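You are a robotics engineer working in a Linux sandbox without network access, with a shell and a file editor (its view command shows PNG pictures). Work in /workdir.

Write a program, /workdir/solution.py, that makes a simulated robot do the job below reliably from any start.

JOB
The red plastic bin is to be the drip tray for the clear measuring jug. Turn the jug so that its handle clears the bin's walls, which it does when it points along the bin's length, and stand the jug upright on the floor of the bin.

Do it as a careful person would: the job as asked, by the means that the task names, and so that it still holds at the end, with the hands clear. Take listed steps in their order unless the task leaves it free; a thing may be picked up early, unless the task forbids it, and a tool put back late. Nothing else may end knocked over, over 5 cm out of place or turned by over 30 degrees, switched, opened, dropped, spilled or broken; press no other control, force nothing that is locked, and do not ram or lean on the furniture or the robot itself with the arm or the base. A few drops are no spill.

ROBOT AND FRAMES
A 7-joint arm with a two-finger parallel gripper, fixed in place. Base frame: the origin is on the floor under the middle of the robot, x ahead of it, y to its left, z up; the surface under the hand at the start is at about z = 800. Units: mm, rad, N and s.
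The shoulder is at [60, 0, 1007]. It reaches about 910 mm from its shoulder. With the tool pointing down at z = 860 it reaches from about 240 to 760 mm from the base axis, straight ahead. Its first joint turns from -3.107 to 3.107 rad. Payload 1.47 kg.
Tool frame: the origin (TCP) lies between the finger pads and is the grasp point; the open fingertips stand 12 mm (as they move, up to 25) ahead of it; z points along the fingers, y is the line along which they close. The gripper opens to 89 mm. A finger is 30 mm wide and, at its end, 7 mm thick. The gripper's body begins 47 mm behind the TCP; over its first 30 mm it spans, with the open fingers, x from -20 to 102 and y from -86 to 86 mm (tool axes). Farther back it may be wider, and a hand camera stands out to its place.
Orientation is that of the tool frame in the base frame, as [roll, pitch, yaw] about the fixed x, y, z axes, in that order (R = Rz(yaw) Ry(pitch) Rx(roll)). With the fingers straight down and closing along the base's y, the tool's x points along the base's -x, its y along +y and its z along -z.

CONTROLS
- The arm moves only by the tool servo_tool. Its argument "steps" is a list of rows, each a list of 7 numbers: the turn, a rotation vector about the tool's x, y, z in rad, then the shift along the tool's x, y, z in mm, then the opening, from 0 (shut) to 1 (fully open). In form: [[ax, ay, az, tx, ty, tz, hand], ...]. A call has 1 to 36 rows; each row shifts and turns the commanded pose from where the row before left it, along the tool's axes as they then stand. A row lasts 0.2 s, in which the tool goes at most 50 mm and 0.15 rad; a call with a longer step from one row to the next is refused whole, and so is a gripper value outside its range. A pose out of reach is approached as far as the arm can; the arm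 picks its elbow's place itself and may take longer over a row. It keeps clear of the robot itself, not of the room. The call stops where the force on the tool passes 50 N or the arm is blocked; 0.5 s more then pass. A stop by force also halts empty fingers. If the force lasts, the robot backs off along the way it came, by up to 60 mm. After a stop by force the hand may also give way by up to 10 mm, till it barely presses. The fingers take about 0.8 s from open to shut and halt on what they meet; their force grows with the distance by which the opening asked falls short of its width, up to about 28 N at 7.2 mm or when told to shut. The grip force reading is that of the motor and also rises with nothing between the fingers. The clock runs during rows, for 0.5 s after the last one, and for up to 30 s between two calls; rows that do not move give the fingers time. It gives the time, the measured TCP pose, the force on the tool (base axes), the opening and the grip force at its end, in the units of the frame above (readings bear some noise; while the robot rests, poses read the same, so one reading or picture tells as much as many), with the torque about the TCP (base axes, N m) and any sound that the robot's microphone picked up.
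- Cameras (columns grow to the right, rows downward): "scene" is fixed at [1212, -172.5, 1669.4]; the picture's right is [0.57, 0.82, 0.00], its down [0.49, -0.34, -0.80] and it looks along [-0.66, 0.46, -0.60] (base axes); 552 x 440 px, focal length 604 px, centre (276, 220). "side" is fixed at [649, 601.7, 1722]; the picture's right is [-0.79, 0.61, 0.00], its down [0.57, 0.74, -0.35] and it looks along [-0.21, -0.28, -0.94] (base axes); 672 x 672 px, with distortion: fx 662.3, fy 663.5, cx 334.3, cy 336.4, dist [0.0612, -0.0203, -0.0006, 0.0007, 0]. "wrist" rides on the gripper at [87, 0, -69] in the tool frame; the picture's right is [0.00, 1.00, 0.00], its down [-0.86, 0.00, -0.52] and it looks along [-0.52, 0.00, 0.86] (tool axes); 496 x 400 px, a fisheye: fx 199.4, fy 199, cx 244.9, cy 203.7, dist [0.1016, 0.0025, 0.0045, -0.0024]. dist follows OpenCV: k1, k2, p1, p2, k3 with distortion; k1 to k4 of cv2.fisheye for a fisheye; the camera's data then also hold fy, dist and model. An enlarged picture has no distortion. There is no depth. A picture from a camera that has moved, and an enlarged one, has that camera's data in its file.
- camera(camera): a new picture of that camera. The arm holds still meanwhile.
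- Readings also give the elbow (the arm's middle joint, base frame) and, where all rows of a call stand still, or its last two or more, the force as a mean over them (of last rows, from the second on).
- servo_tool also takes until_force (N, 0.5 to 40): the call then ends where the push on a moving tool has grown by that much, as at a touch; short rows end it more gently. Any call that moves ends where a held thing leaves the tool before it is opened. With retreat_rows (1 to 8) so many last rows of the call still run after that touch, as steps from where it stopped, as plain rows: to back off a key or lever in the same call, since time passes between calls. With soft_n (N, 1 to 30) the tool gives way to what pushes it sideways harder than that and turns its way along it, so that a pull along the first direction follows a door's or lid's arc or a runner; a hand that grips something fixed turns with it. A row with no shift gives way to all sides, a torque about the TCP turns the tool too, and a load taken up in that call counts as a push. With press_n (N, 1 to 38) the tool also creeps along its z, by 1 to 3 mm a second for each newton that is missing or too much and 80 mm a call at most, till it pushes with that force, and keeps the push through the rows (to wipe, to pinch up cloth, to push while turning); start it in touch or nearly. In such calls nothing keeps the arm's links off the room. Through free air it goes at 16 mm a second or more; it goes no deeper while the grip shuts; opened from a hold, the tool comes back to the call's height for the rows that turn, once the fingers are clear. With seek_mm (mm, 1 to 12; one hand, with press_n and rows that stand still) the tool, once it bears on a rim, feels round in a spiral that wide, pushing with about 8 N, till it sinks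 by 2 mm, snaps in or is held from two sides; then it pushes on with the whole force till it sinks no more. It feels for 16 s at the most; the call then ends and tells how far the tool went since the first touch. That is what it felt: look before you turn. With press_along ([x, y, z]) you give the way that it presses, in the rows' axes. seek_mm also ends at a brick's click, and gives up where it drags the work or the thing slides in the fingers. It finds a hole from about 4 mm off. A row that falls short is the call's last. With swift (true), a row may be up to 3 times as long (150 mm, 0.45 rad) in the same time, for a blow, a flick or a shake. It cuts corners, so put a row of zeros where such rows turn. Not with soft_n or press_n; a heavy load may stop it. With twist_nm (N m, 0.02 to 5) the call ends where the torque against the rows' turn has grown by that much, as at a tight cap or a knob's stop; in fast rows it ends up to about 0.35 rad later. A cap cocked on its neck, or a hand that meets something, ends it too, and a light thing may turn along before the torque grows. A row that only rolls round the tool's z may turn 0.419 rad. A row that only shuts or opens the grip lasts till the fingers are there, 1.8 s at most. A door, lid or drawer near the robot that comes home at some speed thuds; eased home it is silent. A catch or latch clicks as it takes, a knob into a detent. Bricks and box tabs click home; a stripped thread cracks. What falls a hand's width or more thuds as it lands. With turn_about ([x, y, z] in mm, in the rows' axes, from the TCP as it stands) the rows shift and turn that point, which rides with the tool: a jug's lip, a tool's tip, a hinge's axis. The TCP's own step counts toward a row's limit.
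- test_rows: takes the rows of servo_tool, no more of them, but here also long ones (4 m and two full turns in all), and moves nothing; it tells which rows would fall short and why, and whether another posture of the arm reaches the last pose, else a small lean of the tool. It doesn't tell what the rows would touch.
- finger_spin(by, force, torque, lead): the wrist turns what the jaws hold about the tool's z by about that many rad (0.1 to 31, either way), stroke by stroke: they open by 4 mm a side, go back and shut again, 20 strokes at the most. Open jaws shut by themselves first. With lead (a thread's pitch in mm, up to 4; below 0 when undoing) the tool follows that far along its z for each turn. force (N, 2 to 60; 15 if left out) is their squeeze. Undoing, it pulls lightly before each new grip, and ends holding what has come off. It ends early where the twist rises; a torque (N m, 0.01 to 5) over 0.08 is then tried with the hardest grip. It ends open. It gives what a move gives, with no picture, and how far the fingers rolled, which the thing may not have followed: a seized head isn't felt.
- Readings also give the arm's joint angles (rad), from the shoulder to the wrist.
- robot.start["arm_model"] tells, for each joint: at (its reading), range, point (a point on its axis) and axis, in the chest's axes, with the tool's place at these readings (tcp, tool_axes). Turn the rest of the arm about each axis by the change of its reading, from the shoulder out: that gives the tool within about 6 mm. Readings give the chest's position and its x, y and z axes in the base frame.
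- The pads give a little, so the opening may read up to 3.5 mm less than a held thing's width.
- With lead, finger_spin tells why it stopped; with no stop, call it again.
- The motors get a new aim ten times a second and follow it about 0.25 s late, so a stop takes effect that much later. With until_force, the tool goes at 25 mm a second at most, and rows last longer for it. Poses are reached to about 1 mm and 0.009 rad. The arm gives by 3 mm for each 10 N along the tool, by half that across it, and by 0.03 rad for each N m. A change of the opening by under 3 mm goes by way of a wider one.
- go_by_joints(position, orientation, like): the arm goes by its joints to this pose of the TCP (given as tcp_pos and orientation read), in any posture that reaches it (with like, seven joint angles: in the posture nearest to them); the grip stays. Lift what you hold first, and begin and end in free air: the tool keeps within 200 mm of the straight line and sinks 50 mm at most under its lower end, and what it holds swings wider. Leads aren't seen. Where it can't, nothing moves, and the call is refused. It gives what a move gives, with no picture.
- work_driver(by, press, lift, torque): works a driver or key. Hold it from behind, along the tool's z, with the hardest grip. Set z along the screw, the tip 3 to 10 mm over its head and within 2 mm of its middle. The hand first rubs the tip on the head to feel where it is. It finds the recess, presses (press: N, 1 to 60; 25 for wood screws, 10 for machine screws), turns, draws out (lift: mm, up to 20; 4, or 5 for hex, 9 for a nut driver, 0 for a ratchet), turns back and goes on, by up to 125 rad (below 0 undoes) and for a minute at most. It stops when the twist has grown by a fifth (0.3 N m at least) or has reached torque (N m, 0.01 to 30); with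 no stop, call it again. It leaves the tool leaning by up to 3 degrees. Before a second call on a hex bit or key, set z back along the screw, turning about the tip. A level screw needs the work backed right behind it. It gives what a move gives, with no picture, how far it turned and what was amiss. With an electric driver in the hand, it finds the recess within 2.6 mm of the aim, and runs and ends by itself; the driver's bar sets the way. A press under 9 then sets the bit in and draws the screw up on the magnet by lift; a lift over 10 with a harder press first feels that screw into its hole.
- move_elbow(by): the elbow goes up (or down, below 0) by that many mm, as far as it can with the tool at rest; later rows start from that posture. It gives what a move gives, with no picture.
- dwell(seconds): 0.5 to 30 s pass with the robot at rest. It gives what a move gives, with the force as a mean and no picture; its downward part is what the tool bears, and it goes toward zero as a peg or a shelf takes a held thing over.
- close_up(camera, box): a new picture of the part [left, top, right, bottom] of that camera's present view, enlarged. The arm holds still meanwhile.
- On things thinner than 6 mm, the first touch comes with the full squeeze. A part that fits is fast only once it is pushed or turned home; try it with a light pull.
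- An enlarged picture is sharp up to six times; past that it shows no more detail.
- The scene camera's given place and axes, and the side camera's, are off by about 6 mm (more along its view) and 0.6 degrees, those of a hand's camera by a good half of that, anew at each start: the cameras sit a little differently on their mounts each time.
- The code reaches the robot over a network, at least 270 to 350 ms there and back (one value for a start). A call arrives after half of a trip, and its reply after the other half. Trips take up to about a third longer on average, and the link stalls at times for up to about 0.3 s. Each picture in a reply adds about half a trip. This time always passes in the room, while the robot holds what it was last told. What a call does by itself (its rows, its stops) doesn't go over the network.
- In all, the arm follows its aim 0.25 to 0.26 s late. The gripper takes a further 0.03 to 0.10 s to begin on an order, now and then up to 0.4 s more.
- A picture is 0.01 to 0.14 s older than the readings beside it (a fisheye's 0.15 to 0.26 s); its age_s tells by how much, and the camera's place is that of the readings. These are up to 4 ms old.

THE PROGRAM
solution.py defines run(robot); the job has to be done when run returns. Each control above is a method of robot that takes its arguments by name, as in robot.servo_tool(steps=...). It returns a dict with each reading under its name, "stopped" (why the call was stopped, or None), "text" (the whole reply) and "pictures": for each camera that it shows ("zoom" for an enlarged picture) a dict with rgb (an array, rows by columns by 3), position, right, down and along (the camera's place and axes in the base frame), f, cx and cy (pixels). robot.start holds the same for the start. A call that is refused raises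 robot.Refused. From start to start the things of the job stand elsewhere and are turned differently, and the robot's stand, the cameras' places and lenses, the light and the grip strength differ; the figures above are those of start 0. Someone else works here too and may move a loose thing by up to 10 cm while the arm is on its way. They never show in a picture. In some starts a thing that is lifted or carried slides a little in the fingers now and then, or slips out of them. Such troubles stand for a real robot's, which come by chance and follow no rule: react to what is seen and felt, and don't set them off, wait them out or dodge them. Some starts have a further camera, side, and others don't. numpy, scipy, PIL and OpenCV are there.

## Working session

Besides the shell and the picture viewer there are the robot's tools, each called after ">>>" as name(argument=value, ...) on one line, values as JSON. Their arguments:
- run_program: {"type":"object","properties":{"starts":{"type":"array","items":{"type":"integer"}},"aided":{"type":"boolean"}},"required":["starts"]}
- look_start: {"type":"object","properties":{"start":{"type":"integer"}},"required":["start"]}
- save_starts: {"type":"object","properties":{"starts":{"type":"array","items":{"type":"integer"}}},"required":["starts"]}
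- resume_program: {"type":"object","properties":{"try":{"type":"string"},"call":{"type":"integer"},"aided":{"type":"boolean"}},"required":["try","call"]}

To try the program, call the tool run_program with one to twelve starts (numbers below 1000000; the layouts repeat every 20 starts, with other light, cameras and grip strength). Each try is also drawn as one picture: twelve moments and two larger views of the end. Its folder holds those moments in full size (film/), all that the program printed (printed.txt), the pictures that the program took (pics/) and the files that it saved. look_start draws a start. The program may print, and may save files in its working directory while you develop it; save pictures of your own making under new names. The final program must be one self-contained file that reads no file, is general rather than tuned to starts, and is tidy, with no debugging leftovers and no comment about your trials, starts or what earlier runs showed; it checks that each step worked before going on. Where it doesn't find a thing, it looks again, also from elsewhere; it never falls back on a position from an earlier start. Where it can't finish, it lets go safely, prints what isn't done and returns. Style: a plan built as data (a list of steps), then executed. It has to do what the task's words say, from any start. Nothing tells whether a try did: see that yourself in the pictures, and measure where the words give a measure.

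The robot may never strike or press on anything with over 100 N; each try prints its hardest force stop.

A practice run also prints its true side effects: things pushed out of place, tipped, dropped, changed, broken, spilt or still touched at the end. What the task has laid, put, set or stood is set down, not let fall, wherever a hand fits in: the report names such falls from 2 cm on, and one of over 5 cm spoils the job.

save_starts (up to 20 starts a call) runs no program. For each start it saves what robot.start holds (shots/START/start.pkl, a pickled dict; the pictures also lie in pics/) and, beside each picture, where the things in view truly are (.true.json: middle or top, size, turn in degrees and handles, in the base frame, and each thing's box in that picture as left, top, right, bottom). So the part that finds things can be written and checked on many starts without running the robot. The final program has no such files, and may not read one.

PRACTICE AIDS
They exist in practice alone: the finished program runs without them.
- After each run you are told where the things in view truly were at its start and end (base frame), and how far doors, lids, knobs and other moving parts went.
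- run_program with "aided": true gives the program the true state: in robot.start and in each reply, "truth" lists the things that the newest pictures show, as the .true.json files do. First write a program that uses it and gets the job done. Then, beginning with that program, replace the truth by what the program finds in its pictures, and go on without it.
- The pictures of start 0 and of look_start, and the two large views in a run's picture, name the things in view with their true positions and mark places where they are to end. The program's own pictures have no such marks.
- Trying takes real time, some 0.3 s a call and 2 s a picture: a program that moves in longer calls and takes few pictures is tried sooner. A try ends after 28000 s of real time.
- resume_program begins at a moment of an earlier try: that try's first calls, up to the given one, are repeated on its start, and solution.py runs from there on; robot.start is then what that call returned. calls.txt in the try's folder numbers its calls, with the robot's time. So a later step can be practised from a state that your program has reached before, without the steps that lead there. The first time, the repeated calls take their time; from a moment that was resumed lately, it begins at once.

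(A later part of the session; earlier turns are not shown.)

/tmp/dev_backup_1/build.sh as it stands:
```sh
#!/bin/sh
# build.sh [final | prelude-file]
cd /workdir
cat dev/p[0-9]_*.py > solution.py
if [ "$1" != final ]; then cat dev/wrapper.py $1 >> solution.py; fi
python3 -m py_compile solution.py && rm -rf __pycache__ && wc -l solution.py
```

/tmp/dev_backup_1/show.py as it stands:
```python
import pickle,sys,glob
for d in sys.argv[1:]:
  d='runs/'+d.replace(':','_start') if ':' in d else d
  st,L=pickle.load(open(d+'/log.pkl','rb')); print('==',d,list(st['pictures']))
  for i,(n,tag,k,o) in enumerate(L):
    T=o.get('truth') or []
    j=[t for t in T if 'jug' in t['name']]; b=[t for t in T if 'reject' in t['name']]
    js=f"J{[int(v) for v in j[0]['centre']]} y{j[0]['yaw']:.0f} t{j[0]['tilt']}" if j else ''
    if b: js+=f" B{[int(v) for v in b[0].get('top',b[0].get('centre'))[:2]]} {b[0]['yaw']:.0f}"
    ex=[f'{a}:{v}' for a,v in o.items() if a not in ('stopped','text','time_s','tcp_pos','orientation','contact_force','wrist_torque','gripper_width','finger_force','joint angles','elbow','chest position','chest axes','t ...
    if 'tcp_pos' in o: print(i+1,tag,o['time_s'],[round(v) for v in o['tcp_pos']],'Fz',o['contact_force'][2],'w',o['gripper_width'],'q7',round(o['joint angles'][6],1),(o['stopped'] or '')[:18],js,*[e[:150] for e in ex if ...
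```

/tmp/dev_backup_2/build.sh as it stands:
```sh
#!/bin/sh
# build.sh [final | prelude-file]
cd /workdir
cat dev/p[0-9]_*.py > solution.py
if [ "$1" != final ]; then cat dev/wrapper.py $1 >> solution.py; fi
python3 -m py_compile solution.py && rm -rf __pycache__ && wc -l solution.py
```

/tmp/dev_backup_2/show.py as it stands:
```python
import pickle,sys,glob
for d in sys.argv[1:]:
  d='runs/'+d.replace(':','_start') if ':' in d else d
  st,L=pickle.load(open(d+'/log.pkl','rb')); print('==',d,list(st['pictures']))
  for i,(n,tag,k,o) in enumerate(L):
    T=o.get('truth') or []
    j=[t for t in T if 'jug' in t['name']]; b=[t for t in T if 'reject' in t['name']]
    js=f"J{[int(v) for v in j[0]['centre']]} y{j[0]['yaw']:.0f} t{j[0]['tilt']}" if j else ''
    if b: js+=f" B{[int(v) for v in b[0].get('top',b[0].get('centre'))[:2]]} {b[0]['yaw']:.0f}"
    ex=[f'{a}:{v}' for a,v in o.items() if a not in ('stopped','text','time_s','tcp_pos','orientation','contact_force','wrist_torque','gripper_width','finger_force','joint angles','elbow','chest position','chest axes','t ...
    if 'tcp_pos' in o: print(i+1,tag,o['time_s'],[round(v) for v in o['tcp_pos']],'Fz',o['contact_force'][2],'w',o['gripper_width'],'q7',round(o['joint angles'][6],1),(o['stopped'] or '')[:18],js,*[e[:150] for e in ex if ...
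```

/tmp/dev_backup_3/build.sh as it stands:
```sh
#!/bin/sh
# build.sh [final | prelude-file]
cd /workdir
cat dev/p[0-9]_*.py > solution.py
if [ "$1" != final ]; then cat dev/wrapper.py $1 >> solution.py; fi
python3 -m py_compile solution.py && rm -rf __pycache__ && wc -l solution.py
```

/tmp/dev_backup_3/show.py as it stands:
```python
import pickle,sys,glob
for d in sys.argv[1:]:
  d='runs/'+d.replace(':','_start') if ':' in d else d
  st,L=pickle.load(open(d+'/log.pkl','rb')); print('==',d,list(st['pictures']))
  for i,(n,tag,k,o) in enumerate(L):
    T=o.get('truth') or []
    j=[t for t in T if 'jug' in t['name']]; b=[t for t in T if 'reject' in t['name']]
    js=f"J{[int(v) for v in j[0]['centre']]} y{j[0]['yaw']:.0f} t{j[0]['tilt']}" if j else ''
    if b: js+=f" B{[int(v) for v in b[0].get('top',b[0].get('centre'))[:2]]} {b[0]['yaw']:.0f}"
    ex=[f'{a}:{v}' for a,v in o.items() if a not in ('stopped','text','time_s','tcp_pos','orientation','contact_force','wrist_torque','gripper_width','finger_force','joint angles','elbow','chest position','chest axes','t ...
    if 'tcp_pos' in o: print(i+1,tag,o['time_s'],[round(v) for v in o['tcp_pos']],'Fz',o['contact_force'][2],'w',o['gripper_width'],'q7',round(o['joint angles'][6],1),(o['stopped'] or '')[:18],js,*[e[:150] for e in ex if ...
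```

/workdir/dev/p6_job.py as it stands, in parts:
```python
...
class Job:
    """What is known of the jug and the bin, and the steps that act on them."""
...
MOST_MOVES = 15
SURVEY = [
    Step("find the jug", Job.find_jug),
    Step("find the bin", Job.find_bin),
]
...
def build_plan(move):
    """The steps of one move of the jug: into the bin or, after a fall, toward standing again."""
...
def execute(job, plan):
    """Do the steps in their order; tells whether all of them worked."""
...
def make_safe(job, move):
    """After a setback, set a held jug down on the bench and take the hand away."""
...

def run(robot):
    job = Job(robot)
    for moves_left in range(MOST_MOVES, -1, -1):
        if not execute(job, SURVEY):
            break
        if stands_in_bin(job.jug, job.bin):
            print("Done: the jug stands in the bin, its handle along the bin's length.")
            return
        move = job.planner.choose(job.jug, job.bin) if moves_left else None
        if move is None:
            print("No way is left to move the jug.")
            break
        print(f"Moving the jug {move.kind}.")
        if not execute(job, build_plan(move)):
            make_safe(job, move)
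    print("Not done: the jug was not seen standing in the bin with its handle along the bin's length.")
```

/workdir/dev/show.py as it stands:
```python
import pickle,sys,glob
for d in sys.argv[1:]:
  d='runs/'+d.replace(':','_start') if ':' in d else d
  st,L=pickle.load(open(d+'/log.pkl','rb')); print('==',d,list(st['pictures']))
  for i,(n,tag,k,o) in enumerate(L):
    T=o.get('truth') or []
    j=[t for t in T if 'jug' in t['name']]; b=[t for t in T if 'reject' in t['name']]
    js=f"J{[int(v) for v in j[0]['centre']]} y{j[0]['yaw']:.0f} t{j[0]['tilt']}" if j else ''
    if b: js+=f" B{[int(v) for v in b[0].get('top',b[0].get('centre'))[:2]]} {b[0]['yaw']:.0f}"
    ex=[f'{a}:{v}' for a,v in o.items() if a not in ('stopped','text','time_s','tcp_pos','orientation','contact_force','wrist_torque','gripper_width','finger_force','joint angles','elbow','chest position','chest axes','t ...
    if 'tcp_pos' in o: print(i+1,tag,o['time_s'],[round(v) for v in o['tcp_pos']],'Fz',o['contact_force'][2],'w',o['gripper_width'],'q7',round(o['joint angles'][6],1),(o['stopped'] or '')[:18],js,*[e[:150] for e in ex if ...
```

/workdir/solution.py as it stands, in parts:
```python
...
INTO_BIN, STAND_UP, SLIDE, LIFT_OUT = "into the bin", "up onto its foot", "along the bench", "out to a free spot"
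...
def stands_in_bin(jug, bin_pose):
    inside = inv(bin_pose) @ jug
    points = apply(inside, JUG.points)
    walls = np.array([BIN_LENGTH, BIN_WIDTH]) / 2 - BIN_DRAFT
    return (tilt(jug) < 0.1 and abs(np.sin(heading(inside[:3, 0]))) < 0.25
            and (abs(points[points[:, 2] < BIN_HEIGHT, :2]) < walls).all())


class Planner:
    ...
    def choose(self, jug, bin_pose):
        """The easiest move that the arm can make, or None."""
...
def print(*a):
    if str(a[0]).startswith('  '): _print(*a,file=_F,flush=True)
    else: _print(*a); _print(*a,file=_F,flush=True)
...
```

```bash
cd /workdir && for s in 130 132 133 134 135 137 139; do python3 dev/show.py 022:$s | grep -A3 "== \| carry" | grep -v "approach\|reach_in\|^--\|line_up\|lower\|find_jug" | cut -c1-130 | head -9; done; grep -h "search_jug\|move h" runs/022_start13[3459]/debug.txt runs/022_start137/debug.txt | cut -c1-130
```

```text
== runs/022_start130 ['scene', 'wrist', 'side']
17 carry_to_rim 39.7 [512, 50, 1039] Fz -1.5 w 5.9 q7 0.2  J[505, 106, 993] y174 t0 B[433, 311] -17
19 carry 44.3 [509, 178, 1038] Fz -1.9 w 12.3 q7 -0.3  J[471, 205, 971] y-141 t11 B[433, 311] -17
20 carry 50.3 [508, 178, 1038] Fz -0.1 w 5.9 q7 -0.3  J[466, 216, 981] y-144 t1 B[433, 311] -17
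21 lift 51.6 [508, 178, 1038] Fz 1.1 w 5.9 q7 -0.3  J[466, 216, 981] y-144 t1 B[433, 311] -17
22 carry 54.8 [511, 38, 1053] Fz -2.2 w 5.9 q7 0.3  J[508, 95, 995] y171 t1 B[433, 311] -17
23 touch_down 61.8 [510, 40, 976] Fz -1.7 w 5.9 q7 0.3  J[507, 97, 918] y171 t1 B[433, 311] -17
24 touch_down 66.6 [511, 40, 930] Fz -2.1 w 5.9 q7 0.3 stopped in row 20: J[508, 97, 873] y171 t1 B[433, 311] -17
25 touch_down 68.0 [510, 40, 930] Fz -0.3 w 5.9 q7 0.3 stopped in row 3:  J[507, 98, 873] y171 t1 B[433, 311] -17
== runs/022_start132 ['scene', 'wrist', 'side']
17 carry_to_rim 43.9 [509, 15, 1038] Fz -2.6 w 5.8 q7 0.3  J[512, 72, 994] y162 t0 B[491, 262] 136
19 carry 49.3 [534, 158, 1037] Fz 0.2 w 11.9 q7 -0.2  J[499, 195, 960] y-155 t9 B[491, 262] 136
20 carry 50.9 [534, 158, 1036] Fz -1.0 w 5.7 q7 -0.2  J[500, 207, 967] y-160 t3 B[491, 262] 136
21 lift 52.2 [534, 158, 1036] Fz 0.5 w 5.7 q7 -0.2  J[500, 207, 967] y-160 t3 B[491, 262] 136
22 carry 57.1 [491, -107, 998] Fz -1.7 w 5.7 q7 0.9  J[537, -69, 929] y115 t3 B[491, 262] 136
23 touch_down 62.0 [491, -105, 950] Fz -0.8 w 5.7 q7 0.9  J[537, -67, 881] y115 t3 B[491, 262] 136
24 touch_down 64.0 [492, -105, 943] Fz -1.4 w 5.7 q7 0.9 stopped in row 6:  J[537, -67, 874] y115 t3 B[491, 262] 136
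25 touch_down 65.5 [492, -105, 943] Fz -0.3 w 5.7 q7 0.9 stopped in row 3:  J[537, -67, 874] y115 t3 B[491, 262] 136
== runs/022_start133 ['scene', 'wrist', 'side']
17 carry_to_rim 44.2 [449, 386, 1039] Fz 0.4 w 11.0 q7 0.1  J[465, 359, 872] y173 t0 B[458, 562] -55
18 carry_to_rim 46.1 [449, 385, 1039] Fz 0.8 w 0.0 q7 0.1  J[465, 359, 872] y173 t0 B[458, 562] -55
35 carry_to_rim 80.3 [474, 314, 1038] Fz -2.0 w 6.6 q7 0.9  J[466, 370, 994] y174 t1 B[458, 562] -55
37 carry 85.2 [505, 523, 1040] Fz -0.8 w 6.6 q7 0.4  J[463, 561, 995] y-146 t0 B[458, 562] -55
41 touch_down 99.0 [506, 525, 922] Fz 0.1 w 6.6 q7 0.5 stopped in row 15: J[463, 563, 877] y-146 t1 B[458, 562] -55
== runs/022_start134 ['scene', 'wrist', 'side']
17 carry_to_rim 40.0 [483, 49, 1040] Fz -0.5 w 6.3 q7 1.3  J[433, 36, 993] y98 t1 B[488, 215] -3
19 carry 43.7 [511, 129, 1042] Fz -0.1 w 12.2 q7 1.6  J[463, 57, 883] y91 t17 B[488, 217] -2
20 carry 45.2 [510, 129, 1042] Fz 0.2 w 0.1 q7 1.6  J[494, 52, 872] y91 t0 B[488, 217] -2
37 carry_to_rim 81.2 [547, 62, 1039] Fz -1.4 w 6.1 q7 1.5  J[495, 55, 992] y93 t1 B[488, 217] -2
39 carry 85.5 [540, 210, 1042] Fz -1.3 w 6.1 q7 1.9  J[488, 210, 995] y85 t1 B[488, 217] -2
43 touch_down 99.2 [542, 216, 923] Fz 1.6 w 6.1 q7 1.9 stopped in row 15: J[490, 217, 878] y84 t1 B[488, 217] -2
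== runs/022_start135 ['scene', 'wrist', 'side']
17 carry_to_rim 45.3 [532, 181, 1042] Fz -0.9 w 4.6 q7 0.6  J[566, 236, 969] y3 t7 B[528, 436] 136
19 carry 50.2 [543, 341, 1071] Fz -0.4 w 12.2 q7 0.0  J[580, 153, 855] y-4 t86 B[528, 436] 136
20 carry 51.6 [543, 341, 1071] Fz -0.5 w 0.1 q7 0.0  J[614, 145, 848] y-6 t86 B[528, 436] 136
43 carry 147.1 [636, 312, 925] Fz -0.8 w 6.2 q7 0.9  J[620, 257, 881] y-31 t1 B[528, 436] 136
44 touch_down 149.3 [635, 312, 918] Fz -0.2 w 6.2 q7 0.9 stopped in row 7:  J[620, 257, 873] y-31 t1 B[528, 436] 136
45 let_go 150.9 [635, 312, 918] Fz -0.6 w 35.9 q7 0.9  J[619, 256, 872] y-32 t0 B[528, 436] 136
46 let_go 154.9 [642, 309, 991] Fz -0.5 w 35.9 q7 0.9  J[619, 256, 872] y-32 t0 B[528, 436] 136
61 carry_to_rim 187.3 [573, 222, 1039] Fz -2.0 w 6.3 q7 0.9  J[615, 262, 988] y-29 t2 B[528, 436] 136
== runs/022_start137 ['scene', 'wrist', 'side']
25 carry_to_rim 56.0 [583, -4, 1040] Fz -2.1 w 5.7 q7 0.1  J[566, -58, 995] y178 t1 B[607, 164] 156
27 carry 61.2 [563, 165, 1038] Fz 0.5 w 11.7 q7 -0.6  J[609, 149, 899] y-15 t23 B[596, 168] 155
28 carry 62.7 [563, 166, 1038] Fz -0.3 w 0.0 q7 -0.6  J[612, 141, 876] y8 t0 B[600, 167] 155
45 carry_to_rim 96.0 [568, 187, 1038] Fz -1.8 w 6.1 q7 -0.1  J[610, 142, 997] y8 t0 B[600, 167] 155
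47 carry 101.4 [535, 152, 1034] Fz -1.7 w 6.1 q7 -1.3  J[596, 164, 994] y67 t1 B[600, 167] 155
51 touch_down 114.6 [532, 151, 918] Fz -0.6 w 6.1 q7 -1.4 stopped in row 15: J[593, 163, 877] y67 t1 B[600, 167] 155
== runs/022_start139 ['scene', 'wrist', 'side']
17 carry_to_rim 44.2 [439, 338, 1039] Fz -1.8 w 6.1 q7 0.5  J[439, 395, 994] y15 t1 B[440, 549] -80
19 carry 48.7 [431, 465, 1039] Fz 1.2 w 12.2 q7 0.8  J[511, 245, 848] y8 t86 B[438, 557] -82
20 carry 50.3 [430, 466, 1039] Fz 0.3 w 0.1 q7 0.8  J[511, 245, 848] y8 t86 B[438, 557] -82
43 carry 144.8 [471, 415, 924] Fz -1.6 w 6.8 q7 1.0  J[490, 356, 881] y-17 t1 B[438, 557] -82
44 touch_down 147.0 [472, 414, 916] Fz 1.4 w 6.8 q7 1.0 stopped in row 6:  J[491, 356, 873] y-17 t1 B[438, 557] -82
45 let_go 148.6 [472, 414, 916] Fz -0.6 w 35.5 q7 1.0  J[491, 356, 872] y-17 t0 B[438, 557] -82
46 let_go 152.7 [469, 414, 989] Fz 0.0 w 35.5 q7 1.0  J[491, 356, 872] y-17 t0 B[438, 557] -82
61 carry_to_rim 184.7 [454, 342, 1038] Fz -1.8 w 6.1 q7 1.0  J[481, 392, 992] y-13 t1 B[438, 557] -82
  [5] search_jug 1v 0.59 [505.0, -70.0, 800.0] yaw 97 tilt 0 (1s)
  [7] move h30 d0 grasp 92 cost 1.2 effort 0.5+1.5 lean 20>20 end [478.0, 553.0, 804.0] yaw -136 tilt 0 ok True 
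  [23] search_jug 1v 0.56 [479.0, 359.0, 800.0] yaw 173 tilt 0 (1s)
  [25] move h30 d0 grasp 138 cost 0.7 effort 0.0+0.6 lean 20>20 end [474.0, 570.0, 804.0] yaw -145 tilt 0 ok True 
  [46] search_jug 1v 0.42 [475.0, 573.0, 800.0] yaw -145 tilt 0 (2s)
  [50] search_jug 3v 0.40 [475.0, 573.0, 800.0] yaw -146 tilt 0 (10s)
  [50] search_jug 3v 0.19 [515.0, 599.0, 811.0] yaw -148 tilt 21 (21s)
  [5] search_jug 1v 0.52 [408.0, -66.0, 800.0] yaw 103 tilt 0 (1s)
  [7] move h30 d0 grasp 72 cost 0.3 effort 0.0+0.5 lean 11>11 end [485.0, 194.0, 804.0] yaw 88 tilt 0 ok True 
  [25] search_jug 1v 0.56 [495.0, 38.0, 800.0] yaw 91 tilt 0 (1s)
  [27] move h30 d0 grasp 72 cost 0.3 effort 0.6+0.5 lean 11>11 end [487.0, 194.0, 804.0] yaw 88 tilt 0 ok True 
  [48] search_jug 1v 0.44 [490.0, 203.0, 800.0] yaw 84 tilt 0 (1s)
  [5] search_jug 1v 0.58 [584.0, -58.0, 800.0] yaw -96 tilt 0 (1s)
  [7] move h30 d0 grasp 45 cost 0.3 effort 0.8+0.0 lean 11>11 end [514.0, 423.0, 804.0] yaw 47 tilt 0 ok True 
  [25] search_jug 1v 0.17 [599.0, 146.0, 800.0] yaw 135 tilt 0 (2s)
  [29] search_jug 3v 0.61 [604.0, 219.0, 850.0] yaw -5 tilt 86 (10s)
  [31] move h8 d0 grasp 148 cost 0.7 effort 1.6+1.0 lean 74>20 end [606.0, 264.0, 800.0] yaw -31 tilt 0 ok True 
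  [49] search_jug 1v 0.62 [605.0, 264.0, 800.0] yaw -32 tilt 0 (1s)
  [51] move h30 d0 grasp 45 cost 0.3 effort 0.0+0.0 lean 11>11 end [514.0, 420.0, 804.0] yaw 46 tilt 0 ok True 
  [72] search_jug 1v 0.43 [514.0, 422.0, 800.0] yaw 48 tilt 0 (1s)
  [5] search_jug 1v 0.57 [438.0, -73.0, 800.0] yaw 33 tilt 0 (1s)
  [7] move h30 d0 grasp 45 cost 0.3 effort 0.0+0.0 lean 11>11 end [423.0, 551.0, 804.0] yaw 9 tilt 0 ok True 
  [25] search_jug 1v 0.21 [496.0, 243.0, 800.0] yaw 147 tilt 0 (2s)
  [29] search_jug 3v 0.60 [485.0, 315.0, 849.0] yaw 8 tilt 86 (9s)
  [31] move h8 d0 grasp 168 cost 1.2 effort 2.0+1.5 lean 80>20 end [477.0, 360.0, 800.0] yaw -18 tilt 0 ok True 
  [49] search_jug 1v 0.63 [476.0, 361.0, 800.0] yaw -17 tilt 0 (2s)
  [51] move h30 d0 grasp 45 cost 0.3 effort 0.0+0.0 lean 11>11 end [420.0, 551.0, 804.0] yaw 8 tilt 0 ok True 
  [72] search_jug 1v 0.49 [418.0, 553.0, 800.0] yaw 8 tilt 0 (1s)
  [5] search_jug 1v 0.59 [498.0, -227.0, 800.0] yaw 122 tilt 0 (1s)
  [7] move h30 d0 grasp 72 cost 0.3 effort 0.2+0.0 lean 11>11 end [613.0, 178.0, 804.0] yaw -113 tilt 0 ok True 
  [13] search_jug 1v 0.55 [549.0, -250.0, 800.0] yaw 120 tilt 0 (1s)
  [15] move h30 d0 grasp 55 cost 0.3 effort 1.0+0.0 lean 11>11 end [614.0, 179.0, 804.0] yaw -114 tilt 0 ok True 
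  [33] search_jug 1v 0.42 [596.0, 138.0, 800.0] yaw 9 tilt 0 (1s)
  [35] move h30 d0 grasp 167 cost 0.8 effort 0.2+0.0 lean 11>11 end [591.0, 150.0, 804.0] yaw 65 tilt 0 ok True 
  [56] search_jug 1v 0.45 [585.0, 149.0, 800.0] yaw 65 tilt 0 (1s)
```

```bash
cd /workdir && cat > /tmp/e.py <<'E'
s=open('dev/p6_job.py').read()
a=s.index('def run(robot)')
s=s[:a]+'''def run(robot):
    """Look, move the jug, and look again, till it stands as asked; it has to be set there, not dropped."""
    job, set_in_bin = Job(robot), False
    for moves_left in range(MOST_MOVES, -1, -1):
        if not execute(job, SURVEY):
            break
        if set_in_bin and stands_in_bin(job.jug, job.bin):
            print("Done: the jug stands in the bin, its handle along the bin's length.")
            return
        move = job.planner.choose(job.jug, job.bin) if moves_left else None
        if move is None:
            print("No way is left to move the jug.")
            break
        print(f"Moving the jug {move.kind}.")
        worked = execute(job, build_plan(move))
        set_in_bin = worked and move.kind == INTO_BIN
        if not worked:
            make_safe(job, move)
    print("Not done: the jug has not been stood in the bin with its handle along the bin's length.")
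'''
open('dev/p6_job.py','w').write(s)
E
python3 /tmp/e.py && dev/build.sh final && python3 - <<'E'
import ast,re,collections
src=open('/workdir/solution.py').read(); t=ast.parse(src)
names=collections.Counter(re.findall(r'[A-Za-z_]\w*',re.sub(r'""".*?"""','',src,flags=re.S)))
defs=set()
for n in ast.walk(t):
    if isinstance(n,(ast.FunctionDef,ast.ClassDef)): defs.add(n.name)
    if isinstance(n,ast.Name) and isinstance(n.ctx,ast.Store): defs.add(n.id)
    if isinstance(n,ast.Attribute) and isinstance(n.ctx,ast.Store): defs.add(n.attr)
    if isinstance(n,ast.alias): defs.add(n.asname or n.name)
print([d for d in defs if names[d]<2], max(map(len,src.splitlines())))
for f in ast.walk(t):
    if isinstance(f,ast.FunctionDef):
        st={n.id for n in ast.walk(f) if isinstance(n,ast.Name) and isinstance(n.ctx,ast.Store)}|{a.arg for a in f.args.args}
        ld={n.id for n in ast.walk(f) if isinstance(n,ast.Name) and isinstance(n.ctx,ast.Load)}
        if st-ld-{'_','self'}: print(f.name,st-ld)
print(re.findall(r'.*(?:truth|open\(|pickle|debug|start \d|trial).*',src))
E
python3 -m pyflakes solution.py 2>&1 | head -3
```

```text
1097 solution.py
['run'] 119
[]
python3.13: No module named pyflakes
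```

>>> run_program(starts=[200,201,202,203,204,205,206,207,208,209,210,211], aided=false)

```text
start 200: the program ran to its end; ended at 89 s after 37 calls; force stops 0; side effects: none; picture: runs/023_start200/film.png
truly, at the start (base frame, mm): measuring jug middle [600.0, 232.0, 872.0], turned -157.0 degrees; reject bin top [464.0, 593.0, 803.0], turned 80.0 degrees; reject bin middle [464.0, 593.0, 845.0], turned 80.0 degrees
truly, at the end (base frame, mm): measuring jug middle [467.0, 591.0, 876.0], turned 169.0 degrees; reject bin top [464.0, 593.0, 803.0], turned 80.0 degrees; reject bin middle [464.0, 593.0, 845.0], turned 80.0 degrees
truly, parts that move: red clear button slides from 0 (shut) to 4 (open) mm: -0 at the start, -0 to -0 on the way, -0 at the end; green test button slides from 0 (shut) to 4 (open) mm: -0 at the start, -0 to -0 on the way, -0 at the end; tester mode dial turns from -35 (shut) to 35 (open) degrees: -35 at the start, -35 to -35 on the way, -35 at the end; bench scale tare button slides from 0 (shut) to 2 (open) mm: -0 at the start, -0 to -0 on the way, -0 at the end; tester power dial turns from -35 (shut) to 35 (open) degrees: -35 at the start, -35 to -35 on the way, -35 at the end; tester guard lid turns from 0 (shut) to 92 (open) degrees: -0 at the start, -0 to -0 on the way, -0 at the end; coil former turns from 0 (shut) to 360 (open) degrees: 0 at the start, 0 to 0 on the way, 0 at the end
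Moving the jug into the bin.
Could not bring the hand to the jug: the jug is not seen where it was.
Moving the jug into the bin.
Done: the jug stands in the bin, its handle along the bin's length.

start 201: the program ran to its end; ended at 78 s after 29 calls; force stops 0; side effects: none; picture: runs/023_start201/film.png
truly, at the start (base frame, mm): measuring jug middle [451.0, -137.0, 872.0], turned -91.0 degrees; reject bin top [427.0, 554.0, 803.0], turned -155.0 degrees; bench scale tare button middle [664.0, -70.0, 819.0], slid to -0.0 (shut 0.0, open 2.0)
truly, at the end (base frame, mm): measuring jug middle [429.0, 557.0, 876.0], turned -67.0 degrees; reject bin top [427.0, 554.0, 803.0], turned -155.0 degrees; reject bin middle [427.0, 554.0, 845.0], turned -155.0 degrees
truly, parts that move: bench scale tare button slides from 0 (shut) to 2 (open) mm: -0 at the start, -0 to -0 on the way, -0 at the end; coil former turns from 0 (shut) to 360 (open) degrees: 0 at the start, 0 to 0 on the way, 0 at the end; winder crank turns from 0 (shut) to 360 (open) degrees: 0 at the start, 0 to 0 on the way, 0 at the end; green test button slides from 0 (shut) to 4 (open) mm: -0 at the start, -0 to -0 on the way, -0 at the end; red clear button slides from 0 (shut) to 4 (open) mm: -0 at the start, -0 to -0 on the way, -0 at the end; tester guard lid turns from 0 (shut) to 92 (open) degrees: -0 at the start, -0 to -0 on the way, -0 at the end; tester power dial turns from -35 (shut) to 35 (open) degrees: -35 at the start, -35 to -35 on the way, -35 at the end; tester mode dial turns from -35 (shut) to 35 (open) degrees: -35 at the start, -35 to -35 on the way, -35 at the end
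Moving the jug into the bin.
Done: the jug stands in the bin, its handle along the bin's length.

start 202: the program ran to its end; ended at 106 s after 33 calls; force stops 0; side effects: none; picture: runs/023_start202/film.png
truly, at the start (base frame, mm): measuring jug middle [486.0, 11.0, 872.0], turned -157.0 degrees; reject bin top [508.0, 347.0, 803.0], turned -7.0 degrees; reject bin middle [508.0, 347.0, 845.0], turned -7.0 degrees
truly, at the end (base frame, mm): measuring jug middle [511.0, 350.0, 876.0], turned -100.0 degrees; reject bin top [508.0, 347.0, 803.0], turned -7.0 degrees; reject bin middle [508.0, 347.0, 845.0], turned -7.0 degrees
truly, parts that move: bench scale tare button slides from 0 (shut) to 2 (open) mm: -0 at the start, -0 to -0 on the way, -0 at the end; coil former turns from 0 (shut) to 360 (open) degrees: 0 at the start, 0 to 0 on the way, 0 at the end; red clear button slides from 0 (shut) to 4 (open) mm: -0 at the start, -0 to -0 on the way, -0 at the end; winder crank turns from 0 (shut) to 360 (open) degrees: 0 at the start, 0 to 0 on the way, 0 at the end; tester mode dial turns from -35 (shut) to 35 (open) degrees: -35 at the start, -35 to -35 on the way, -35 at the end; green test button slides from 0 (shut) to 4 (open) mm: -0 at the start, -0 to -0 on the way, -0 at the end; tester power dial turns from -35 (shut) to 35 (open) degrees: -35 at the start, -35 to -35 on the way, -35 at the end; tester guard lid turns from 0 (shut) to 92 (open) degrees: -0 at the start, -0 to -0 on the way, -0 at the end
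Moving the jug into the bin.
Done: the jug stands in the bin, its handle along the bin's length.

start 203: the program ran to its end; ended at 75 s after 29 calls; force stops 0; side effects: none; picture: runs/023_start203/film.png
truly, at the start (base frame, mm): measuring jug middle [418.0, -16.0, 872.0], turned -141.0 degrees; reject bin top [402.0, 316.0, 803.0], turned 90.0 degrees; reject bin middle [402.0, 316.0, 845.0], turned 90.0 degrees; red clear button middle [718.0, 247.0, 855.0], slid to -0.0 (shut 0.0, open 4.0); green test button middle [718.0, 327.0, 855.0], slid to -0.0 (shut 0.0, open 4.0); tester guard lid middle [752.0, 455.0, 898.0], turned to -0.0 degrees (shut 0.0, open 92.0)
truly, at the end (base frame, mm): measuring jug middle [404.0, 313.0, 876.0], turned 179.0 degrees; reject bin top [402.0, 316.0, 803.0], turned 90.0 degrees; reject bin middle [402.0, 316.0, 845.0], turned 90.0 degrees; red clear button middle [718.0, 247.0, 855.0], slid to -0.0 (shut 0.0, open 4.0); green test button middle [718.0, 327.0, 855.0], slid to -0.0 (shut 0.0, open 4.0)
truly, parts that move: red clear button slides from 0 (shut) to 4 (open) mm: -0 at the start, -0 to -0 on the way, -0 at the end; green test button slides from 0 (shut) to 4 (open) mm: -0 at the start, -0 to -0 on the way, -0 at the end; tester guard lid turns from 0 (shut) to 92 (open) degrees: -0 at the start, -0 to -0 on the way, -0 at the end; bench scale tare button slides from 0 (shut) to 2 (open) mm: -0 at the start, -0 to -0 on the way, -0 at the end; coil former turns from 0 (shut) to 360 (open) degrees: 0 at the start, 0 to 0 on the way, 0 at the end; winder crank turns from 0 (shut) to 360 (open) degrees: 0 at the start, 0 to 0 on the way, 0 at the end; tester mode dial turns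 from -35 (shut) to 35 (open) degrees: -35 at the start, -35 to -35 on the way, -35 at the end
Moving the jug into the bin.
Done: the jug stands in the bin, its handle along the bin's length.

start 204: the program ran to its end; ended at 77 s after 29 calls; force stops 0; side effects: none; picture: runs/023_start204/film.png
truly, at the start (base frame, mm): measuring jug middle [453.0, 102.0, 872.0], turned -59.0 degrees; reject bin top [508.0, 545.0, 803.0], turned -153.0 degrees; bench scale tare button middle [664.0, -20.0, 819.0], slid to -0.0 (shut 0.0, open 2.0); coil former middle [750.0, -235.0, 930.0], turned to 0.0 degrees (shut 0.0, open 360.0); counter reset button middle [750.0, -320.0, 980.0], slid to -0.0 (shut 0.0, open 4.0); bench scale middle [750.0, 35.0, 809.0], turned -90.0 degrees
truly, at the end (base frame, mm): measuring jug middle [510.0, 540.0, 876.0], turned 115.0 degrees; reject bin top [508.0, 545.0, 803.0], turned -153.0 degrees; reject bin middle [508.0, 545.0, 845.0], turned -153.0 degrees; green test button middle [768.0, 327.0, 855.0], slid to -0.0 (shut 0.0, open 4.0); tester guard lid middle [802.0, 455.0, 898.0], turned to -0.0 degrees (shut 0.0, open 92.0); red clear button middle [768.0, 247.0, 855.0], slid to -0.0 (shut 0.0, open 4.0)
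truly, parts that move: bench scale tare button slides from 0 (shut) to 2 (open) mm: -0 at the start, -0 to -0 on the way, -0 at the end; coil former turns from 0 (shut) to 360 (open) degrees: 0 at the start, 0 to 0 on the way, 0 at the end; counter reset button slides from 0 (shut) to 4 (open) mm: -0 at the start, -0 to -0 on the way, -0 at the end; red clear button slides from 0 (shut) to 4 (open) mm: -0 at the start, -0 to -0 on the way, -0 at the end; green test button slides from 0 (shut) to 4 (open) mm: -0 at the start, -0 to -0 on the way, -0 at the end; tester mode dial turns from -35 (shut) to 35 (open) degrees: -35 at the start, -35 to -35 on the way, -35 at the end; tester power dial turns from -35 (shut) to 35 (open) degrees: -35 at the start, -35 to -35 on the way, -35 at the end; tester guard lid turns from 0 (shut) to 92 (open) degrees: -0 at the start, -0 to -0 on the way, -0 at the end
Moving the jug into the bin.
Done: the jug stands in the bin, its handle along the bin's length.

start 205: the program ran to its end; ended at 110 s after 34 calls; force stops 0; side effects: none; picture: runs/023_start205/film.png
truly, at the start (base frame, mm): measuring jug middle [455.0, -98.0, 872.0], turned 148.0 degrees; reject bin top [580.0, 312.0, 803.0], turned 154.0 degrees; reject bin middle [580.0, 312.0, 845.0], turned 154.0 degrees
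truly, at the end (base frame, mm): measuring jug middle [581.0, 315.0, 876.0], turned -119.0 degrees; reject bin top [580.0, 312.0, 803.0], turned 154.0 degrees; reject bin middle [580.0, 312.0, 845.0], turned 154.0 degrees; green test button middle [768.0, 327.0, 855.0], slid to -0.0 (shut 0.0, open 4.0); tester guard lid middle [802.0, 455.0, 898.0], turned to -0.0 degrees (shut 0.0, open 92.0); red clear button middle [768.0, 247.0, 855.0], slid to -0.0 (shut 0.0, open 4.0); tester power dial middle [838.0, 327.0, 859.0], turned to -35.0 degrees (shut -35.0, open 35.0)
truly, parts that move: bench scale tare button slides from 0 (shut) to 2 (open) mm: -0 at the start, -0 to -0 on the way, -0 at the end; coil former turns from 0 (shut) to 360 (open) degrees: 0 at the start, 0 to 0 on the way, 0 at the end; counter reset button slides from 0 (shut) to 4 (open) mm: -0 at the start, -0 to -0 on the way, -0 at the end; red clear button slides from 0 (shut) to 4 (open) mm: -0 at the start, -0 to -0 on the way, -0 at the end; green test button slides from 0 (shut) to 4 (open) mm: -0 at the start, -0 to -0 on the way, -0 at the end; tester mode dial turns from -35 (shut) to 35 (open) degrees: -35 at the start, -35 to -35 on the way, -35 at the end; tester power dial turns from -35 (shut) to 35 (open) degrees: -35 at the start, -35 to -35 on the way, -35 at the end; tester guard lid turns from 0 (shut) to 92 (open) degrees: -0 at the start, -0 to -0 on the way, -0 at the end
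Moving the jug into the bin.
Done: the jug stands in the bin, its handle along the bin's length.

start 206: the program ran to its end; ended at 76 s after 29 calls; force stops 0; side effects: none; picture: runs/023_start206/film.png
truly, at the start (base frame, mm): measuring jug middle [537.0, -147.0, 872.0], turned 49.0 degrees; reject bin top [624.0, 261.0, 803.0], turned -132.0 degrees; reject bin middle [624.0, 261.0, 845.0], turned -132.0 degrees
truly, at the end (base frame, mm): measuring jug middle [620.0, 262.0, 876.0], turned -39.0 degrees; reject bin top [624.0, 261.0, 803.0], turned -132.0 degrees; reject bin middle [624.0, 261.0, 845.0], turned -132.0 degrees; green test button middle [818.0, 227.0, 855.0], slid to -0.0 (shut 0.0, open 4.0); red clear button middle [818.0, 147.0, 855.0], slid to -0.0 (shut 0.0, open 4.0); tester guard lid middle [852.0, 355.0, 898.0], turned to -0.0 degrees (shut 0.0, open 92.0); tester power dial middle [888.0, 227.0, 859.0], turned to -35.0 degrees (shut -35.0, open 35.0); tester mode dial middle [888.0, 147.0, 859.0], turned to -35.0 degrees (shut -35.0, open 35.0)
truly, parts that move: bench scale tare button slides from 0 (shut) to 2 (open) mm: -0 at the start, -0 to -0 on the way, -0 at the end; coil former turns from 0 (shut) to 360 (open) degrees: 0 at the start, 0 to 0 on the way, 0 at the end; red clear button slides from 0 (shut) to 4 (open) mm: -0 at the start, -0 to -0 on the way, -0 at the end; winder crank turns from 0 (shut) to 360 (open) degrees: 0 at the start, 0 to 0 on the way, 0 at the end; green test button slides from 0 (shut) to 4 (open) mm: -0 at the start, -0 to -0 on the way, -0 at the end; tester mode dial turns from -35 (shut) to 35 (open) degrees: -35 at the start, -35 to -35 on the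 way, -35 at the end; tester power dial turns from -35 (shut) to 35 (open) degrees: -35 at the start, -35 to -35 on the way, -35 at the end; tester guard lid turns from 0 (shut) to 92 (open) degrees: -0 at the start, -0 to -0 on the way, -0 at the end
Moving the jug into the bin.
Done: the jug stands in the bin, its handle along the bin's length.

start 207: the program ran to its end; ended at 70 s after 29 calls; force stops 0; side effects: none; picture: runs/023_start207/film.png
truly, at the start (base frame, mm): measuring jug middle [404.0, 88.0, 872.0], turned -105.0 degrees; reject bin top [426.0, 344.0, 803.0], turned -16.0 degrees; reject bin middle [426.0, 344.0, 845.0], turned -16.0 degrees; red clear button middle [718.0, 197.0, 855.0], slid to -0.0 (shut 0.0, open 4.0); green test button middle [718.0, 277.0, 855.0], slid to -0.0 (shut 0.0, open 4.0); tester guard lid middle [752.0, 405.0, 898.0], turned to -0.0 degrees (shut 0.0, open 92.0); tester mode dial middle [788.0, 197.0, 859.0], turned to -35.0 degrees (shut -35.0, open 35.0); bench scale tare button middle [614.0, -70.0, 819.0], slid to -0.0 (shut 0.0, open 2.0); tester power dial middle [788.0, 277.0, 859.0], turned to -35.0 degrees (shut -35.0, open 35.0)
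truly, at the end (base frame, mm): measuring jug middle [428.0, 345.0, 876.0], turned -107.0 degrees; reject bin top [426.0, 344.0, 803.0], turned -15.0 degrees; reject bin middle [426.0, 344.0, 845.0], turned -15.0 degrees; green test button middle [718.0, 277.0, 855.0], slid to -0.0 (shut 0.0, open 4.0); red clear button middle [718.0, 197.0, 855.0], slid to -0.0 (shut 0.0, open 4.0); tester guard lid middle [752.0, 405.0, 898.0], turned to -0.0 degrees (shut 0.0, open 92.0)
truly, parts that move: red clear button slides from 0 (shut) to 4 (open) mm: -0 at the start, -0 to -0 on the way, -0 at the end; green test button slides from 0 (shut) to 4 (open) mm: -0 at the start, -0 to -0 on the way, -0 at the end; tester guard lid turns from 0 (shut) to 92 (open) degrees: -0 at the start, -0 to -0 on the way, -0 at the end; tester mode dial turns from -35 (shut) to 35 (open) degrees: -35 at the start, -35 to -35 on the way, -35 at the end; bench scale tare button slides from 0 (shut) to 2 (open) mm: -0 at the start, -0 to -0 on the way, -0 at the end; tester power dial turns from -35 (shut) to 35 (open) degrees: -35 at the start, -35 to -35 on the way, -35 at the end; coil former turns from 0 (shut) to 360 (open) degrees: 0 at the start, 0 to 0 on the way, 0 at the end
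Moving the jug into the bin.
Done: the jug stands in the bin, its handle along the bin's length.

start 208: the program ran to its end; ended at 110 s after 33 calls; force stops 0; side effects: none; picture: runs/023_start208/film.png
truly, at the start (base frame, mm): measuring jug middle [481.0, 128.0, 872.0], turned 161.0 degrees; reject bin top [610.0, 362.0, 803.0], turned 167.0 degrees
truly, at the end (base frame, mm): measuring jug middle [607.0, 366.0, 876.0], turned -101.0 degrees; reject bin top [610.0, 362.0, 803.0], turned 167.0 degrees; reject bin middle [610.0, 362.0, 845.0], turned 167.0 degrees; tester guard lid middle [802.0, 405.0, 898.0], turned to -0.0 degrees (shut 0.0, open 92.0); green test button middle [768.0, 277.0, 855.0], slid to -0.0 (shut 0.0, open 4.0); red clear button middle [768.0, 197.0, 855.0], slid to -0.0 (shut 0.0, open 4.0)
truly, parts that move: bench scale tare button slides from 0 (shut) to 2 (open) mm: -0 at the start, -0 to -0 on the way, -0 at the end; red clear button slides from 0 (shut) to 4 (open) mm: -0 at the start, -0 to -0 on the way, -0 at the end; green test button slides from 0 (shut) to 4 (open) mm: -0 at the start, -0 to -0 on the way, -0 at the end; tester mode dial turns from -35 (shut) to 35 (open) degrees: -35 at the start, -35 to -35 on the way, -35 at the end; tester power dial turns from -35 (shut) to 35 (open) degrees: -35 at the start, -35 to -35 on the way, -35 at the end; tester guard lid turns from 0 (shut) to 92 (open) degrees: -0 at the start, -0 to -0 on the way, -0 at the end
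Moving the jug into the bin.
Done: the jug stands in the bin, its handle along the bin's length.

start 209: the program ran to its end; ended at 112 s after 33 calls; force stops 0; side effects: none; picture: runs/023_start209/film.png
truly, at the start (base frame, mm): measuring jug middle [526.0, -146.0, 872.0], turned -71.0 degrees; reject bin top [616.0, 411.0, 803.0], turned 167.0 degrees; bench scale tare button middle [664.0, -70.0, 819.0], slid to -0.0 (shut 0.0, open 2.0); coil former middle [750.0, -285.0, 930.0], turned to 0.0 degrees (shut 0.0, open 360.0); counter reset button middle [750.0, -370.0, 980.0], slid to -0.0 (shut 0.0, open 4.0); bench scale middle [750.0, -15.0, 809.0], turned -90.0 degrees
truly, at the end (base frame, mm): measuring jug middle [614.0, 408.0, 876.0], turned 77.0 degrees; reject bin top [616.0, 411.0, 803.0], turned 167.0 degrees; reject bin middle [616.0, 411.0, 845.0], turned 167.0 degrees; tester guard lid middle [802.0, 405.0, 898.0], turned to -0.0 degrees (shut 0.0, open 92.0); green test button middle [768.0, 277.0, 855.0], slid to -0.0 (shut 0.0, open 4.0); red clear button middle [768.0, 197.0, 855.0], slid to -0.0 (shut 0.0, open 4.0)
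truly, parts that move: bench scale tare button slides from 0 (shut) to 2 (open) mm: -0 at the start, -0 to -0 on the way, -0 at the end; coil former turns from 0 (shut) to 360 (open) degrees: 0 at the start, 0 to 0 on the way, 0 at the end; counter reset button slides from 0 (shut) to 4 (open) mm: -0 at the start, -0 to -0 on the way, -0 at the end; winder crank turns from 0 (shut) to 360 (open) degrees: 0 at the start, 0 to 0 on the way, 0 at the end; red clear button slides from 0 (shut) to 4 (open) mm: -0 at the start, -0 to -0 on the way, -0 at the end; feed spool turns from 0 (shut) to 360 (open) degrees: 0 at the start, 0 to 0 on the way, 0 at the end; tester mode dial turns from -35 (shut) to 35 (open) degrees: -35 at the start, -35 to -35 on the way, -35 at the end; green test button slides from 0 (shut) to 4 (open) mm: -0 at the start, -0 to -0 on the way, -0 at the end
Moving the jug into the bin.
Done: the jug stands in the bin, its handle along the bin's length.

start 210: the program ran to its end; ended at 239 s after 74 calls; force stops 0; side effects: none; picture: runs/023_start210/film.png
truly, at the start (base frame, mm): measuring jug middle [508.0, 94.0, 872.0], turned 171.0 degrees; reject bin top [433.0, 311.0, 803.0], turned -17.0 degrees; reject bin middle [433.0, 311.0, 845.0], turned -17.0 degrees; green test button middle [768.0, 227.0, 855.0], slid to -0.0 (shut 0.0, open 4.0)
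truly, at the end (base frame, mm): measuring jug middle [432.0, 305.0, 876.0], turned 76.0 degrees; reject bin top [433.0, 311.0, 803.0], turned -17.0 degrees; reject bin middle [433.0, 311.0, 845.0], turned -17.0 degrees
truly, parts that move: green test button slides from 0 (shut) to 4 (open) mm: -0 at the start, -0 to -0 on the way, -0 at the end; bench scale tare button slides from 0 (shut) to 2 (open) mm: -0 at the start, -0 to -0 on the way, -0 at the end; red clear button slides from 0 (shut) to 4 (open) mm: -0 at the start, -0 to -0 on the way, -0 at the end; tester mode dial turns from -35 (shut) to 35 (open) degrees: -35 at the start, -35 to -35 on the way, -35 at the end; tester power dial turns from -35 (shut) to 35 (open) degrees: -35 at the start, -35 to -35 on the way, -35 at the end; tester guard lid turns from 0 (shut) to 92 (open) degrees: -0 at the start, -0 to -0 on the way, -0 at the end; coil former turns from 0 (shut) to 360 (open) degrees: 0 at the start, 0 to 0 on the way, 0 at the end
Moving the jug into the bin.
Could not carry the jug up to the bin: the jug has slipped out.
Moving the jug up onto its foot.
Moving the jug into the bin.
Done: the jug stands in the bin, its handle along the bin's length.

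start 211: the program ran to its end; ended at 73 s after 29 calls; force stops 0; side effects: none; picture: runs/023_start211/film.png
truly, at the start (base frame, mm): measuring jug middle [426.0, 148.0, 872.0], turned -179.0 degrees; reject bin top [446.0, 542.0, 803.0], turned -116.0 degrees; bench scale tare button middle [614.0, -20.0, 819.0], slid to -0.0 (shut 0.0, open 2.0); red clear button middle [718.0, 247.0, 855.0], slid to -0.0 (shut 0.0, open 4.0); bench scale middle [700.0, 35.0, 809.0], turned -90.0 degrees; green test button middle [718.0, 327.0, 855.0], slid to -0.0 (shut 0.0, open 4.0)
truly, at the end (base frame, mm): measuring jug middle [452.0, 537.0, 876.0], turned 149.0 degrees; reject bin top [446.0, 542.0, 803.0], turned -116.0 degrees; reject bin middle [446.0, 542.0, 845.0], turned -116.0 degrees; tester guard lid middle [752.0, 455.0, 898.0], turned to -0.0 degrees (shut 0.0, open 92.0); green test button middle [718.0, 327.0, 855.0], slid to -0.0 (shut 0.0, open 4.0); red clear button middle [718.0, 247.0, 855.0], slid to -0.0 (shut 0.0, open 4.0)
truly, parts that move: bench scale tare button slides from 0 (shut) to 2 (open) mm: -0 at the start, -0 to -0 on the way, -0 at the end; red clear button slides from 0 (shut) to 4 (open) mm: -0 at the start, -0 to -0 on the way, -0 at the end; green test button slides from 0 (shut) to 4 (open) mm: -0 at the start, -0 to -0 on the way, -0 at the end; tester mode dial turns from -35 (shut) to 35 (open) degrees: -35 at the start, -35 to -35 on the way, -35 at the end; coil former turns from 0 (shut) to 360 (open) degrees: 0 at the start, 0 to 0 on the way, 0 at the end; tester power dial turns from -35 (shut) to 35 (open) degrees: -35 at the start, -35 to -35 on the way, -35 at the end; tester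 guard lid turns from 0 (shut) to 92 (open) degrees: -0 at the start, -0 to -0 on the way, -0 at the end
Moving the jug into the bin.
Done: the jug stands in the bin, its handle along the bin's length.
```

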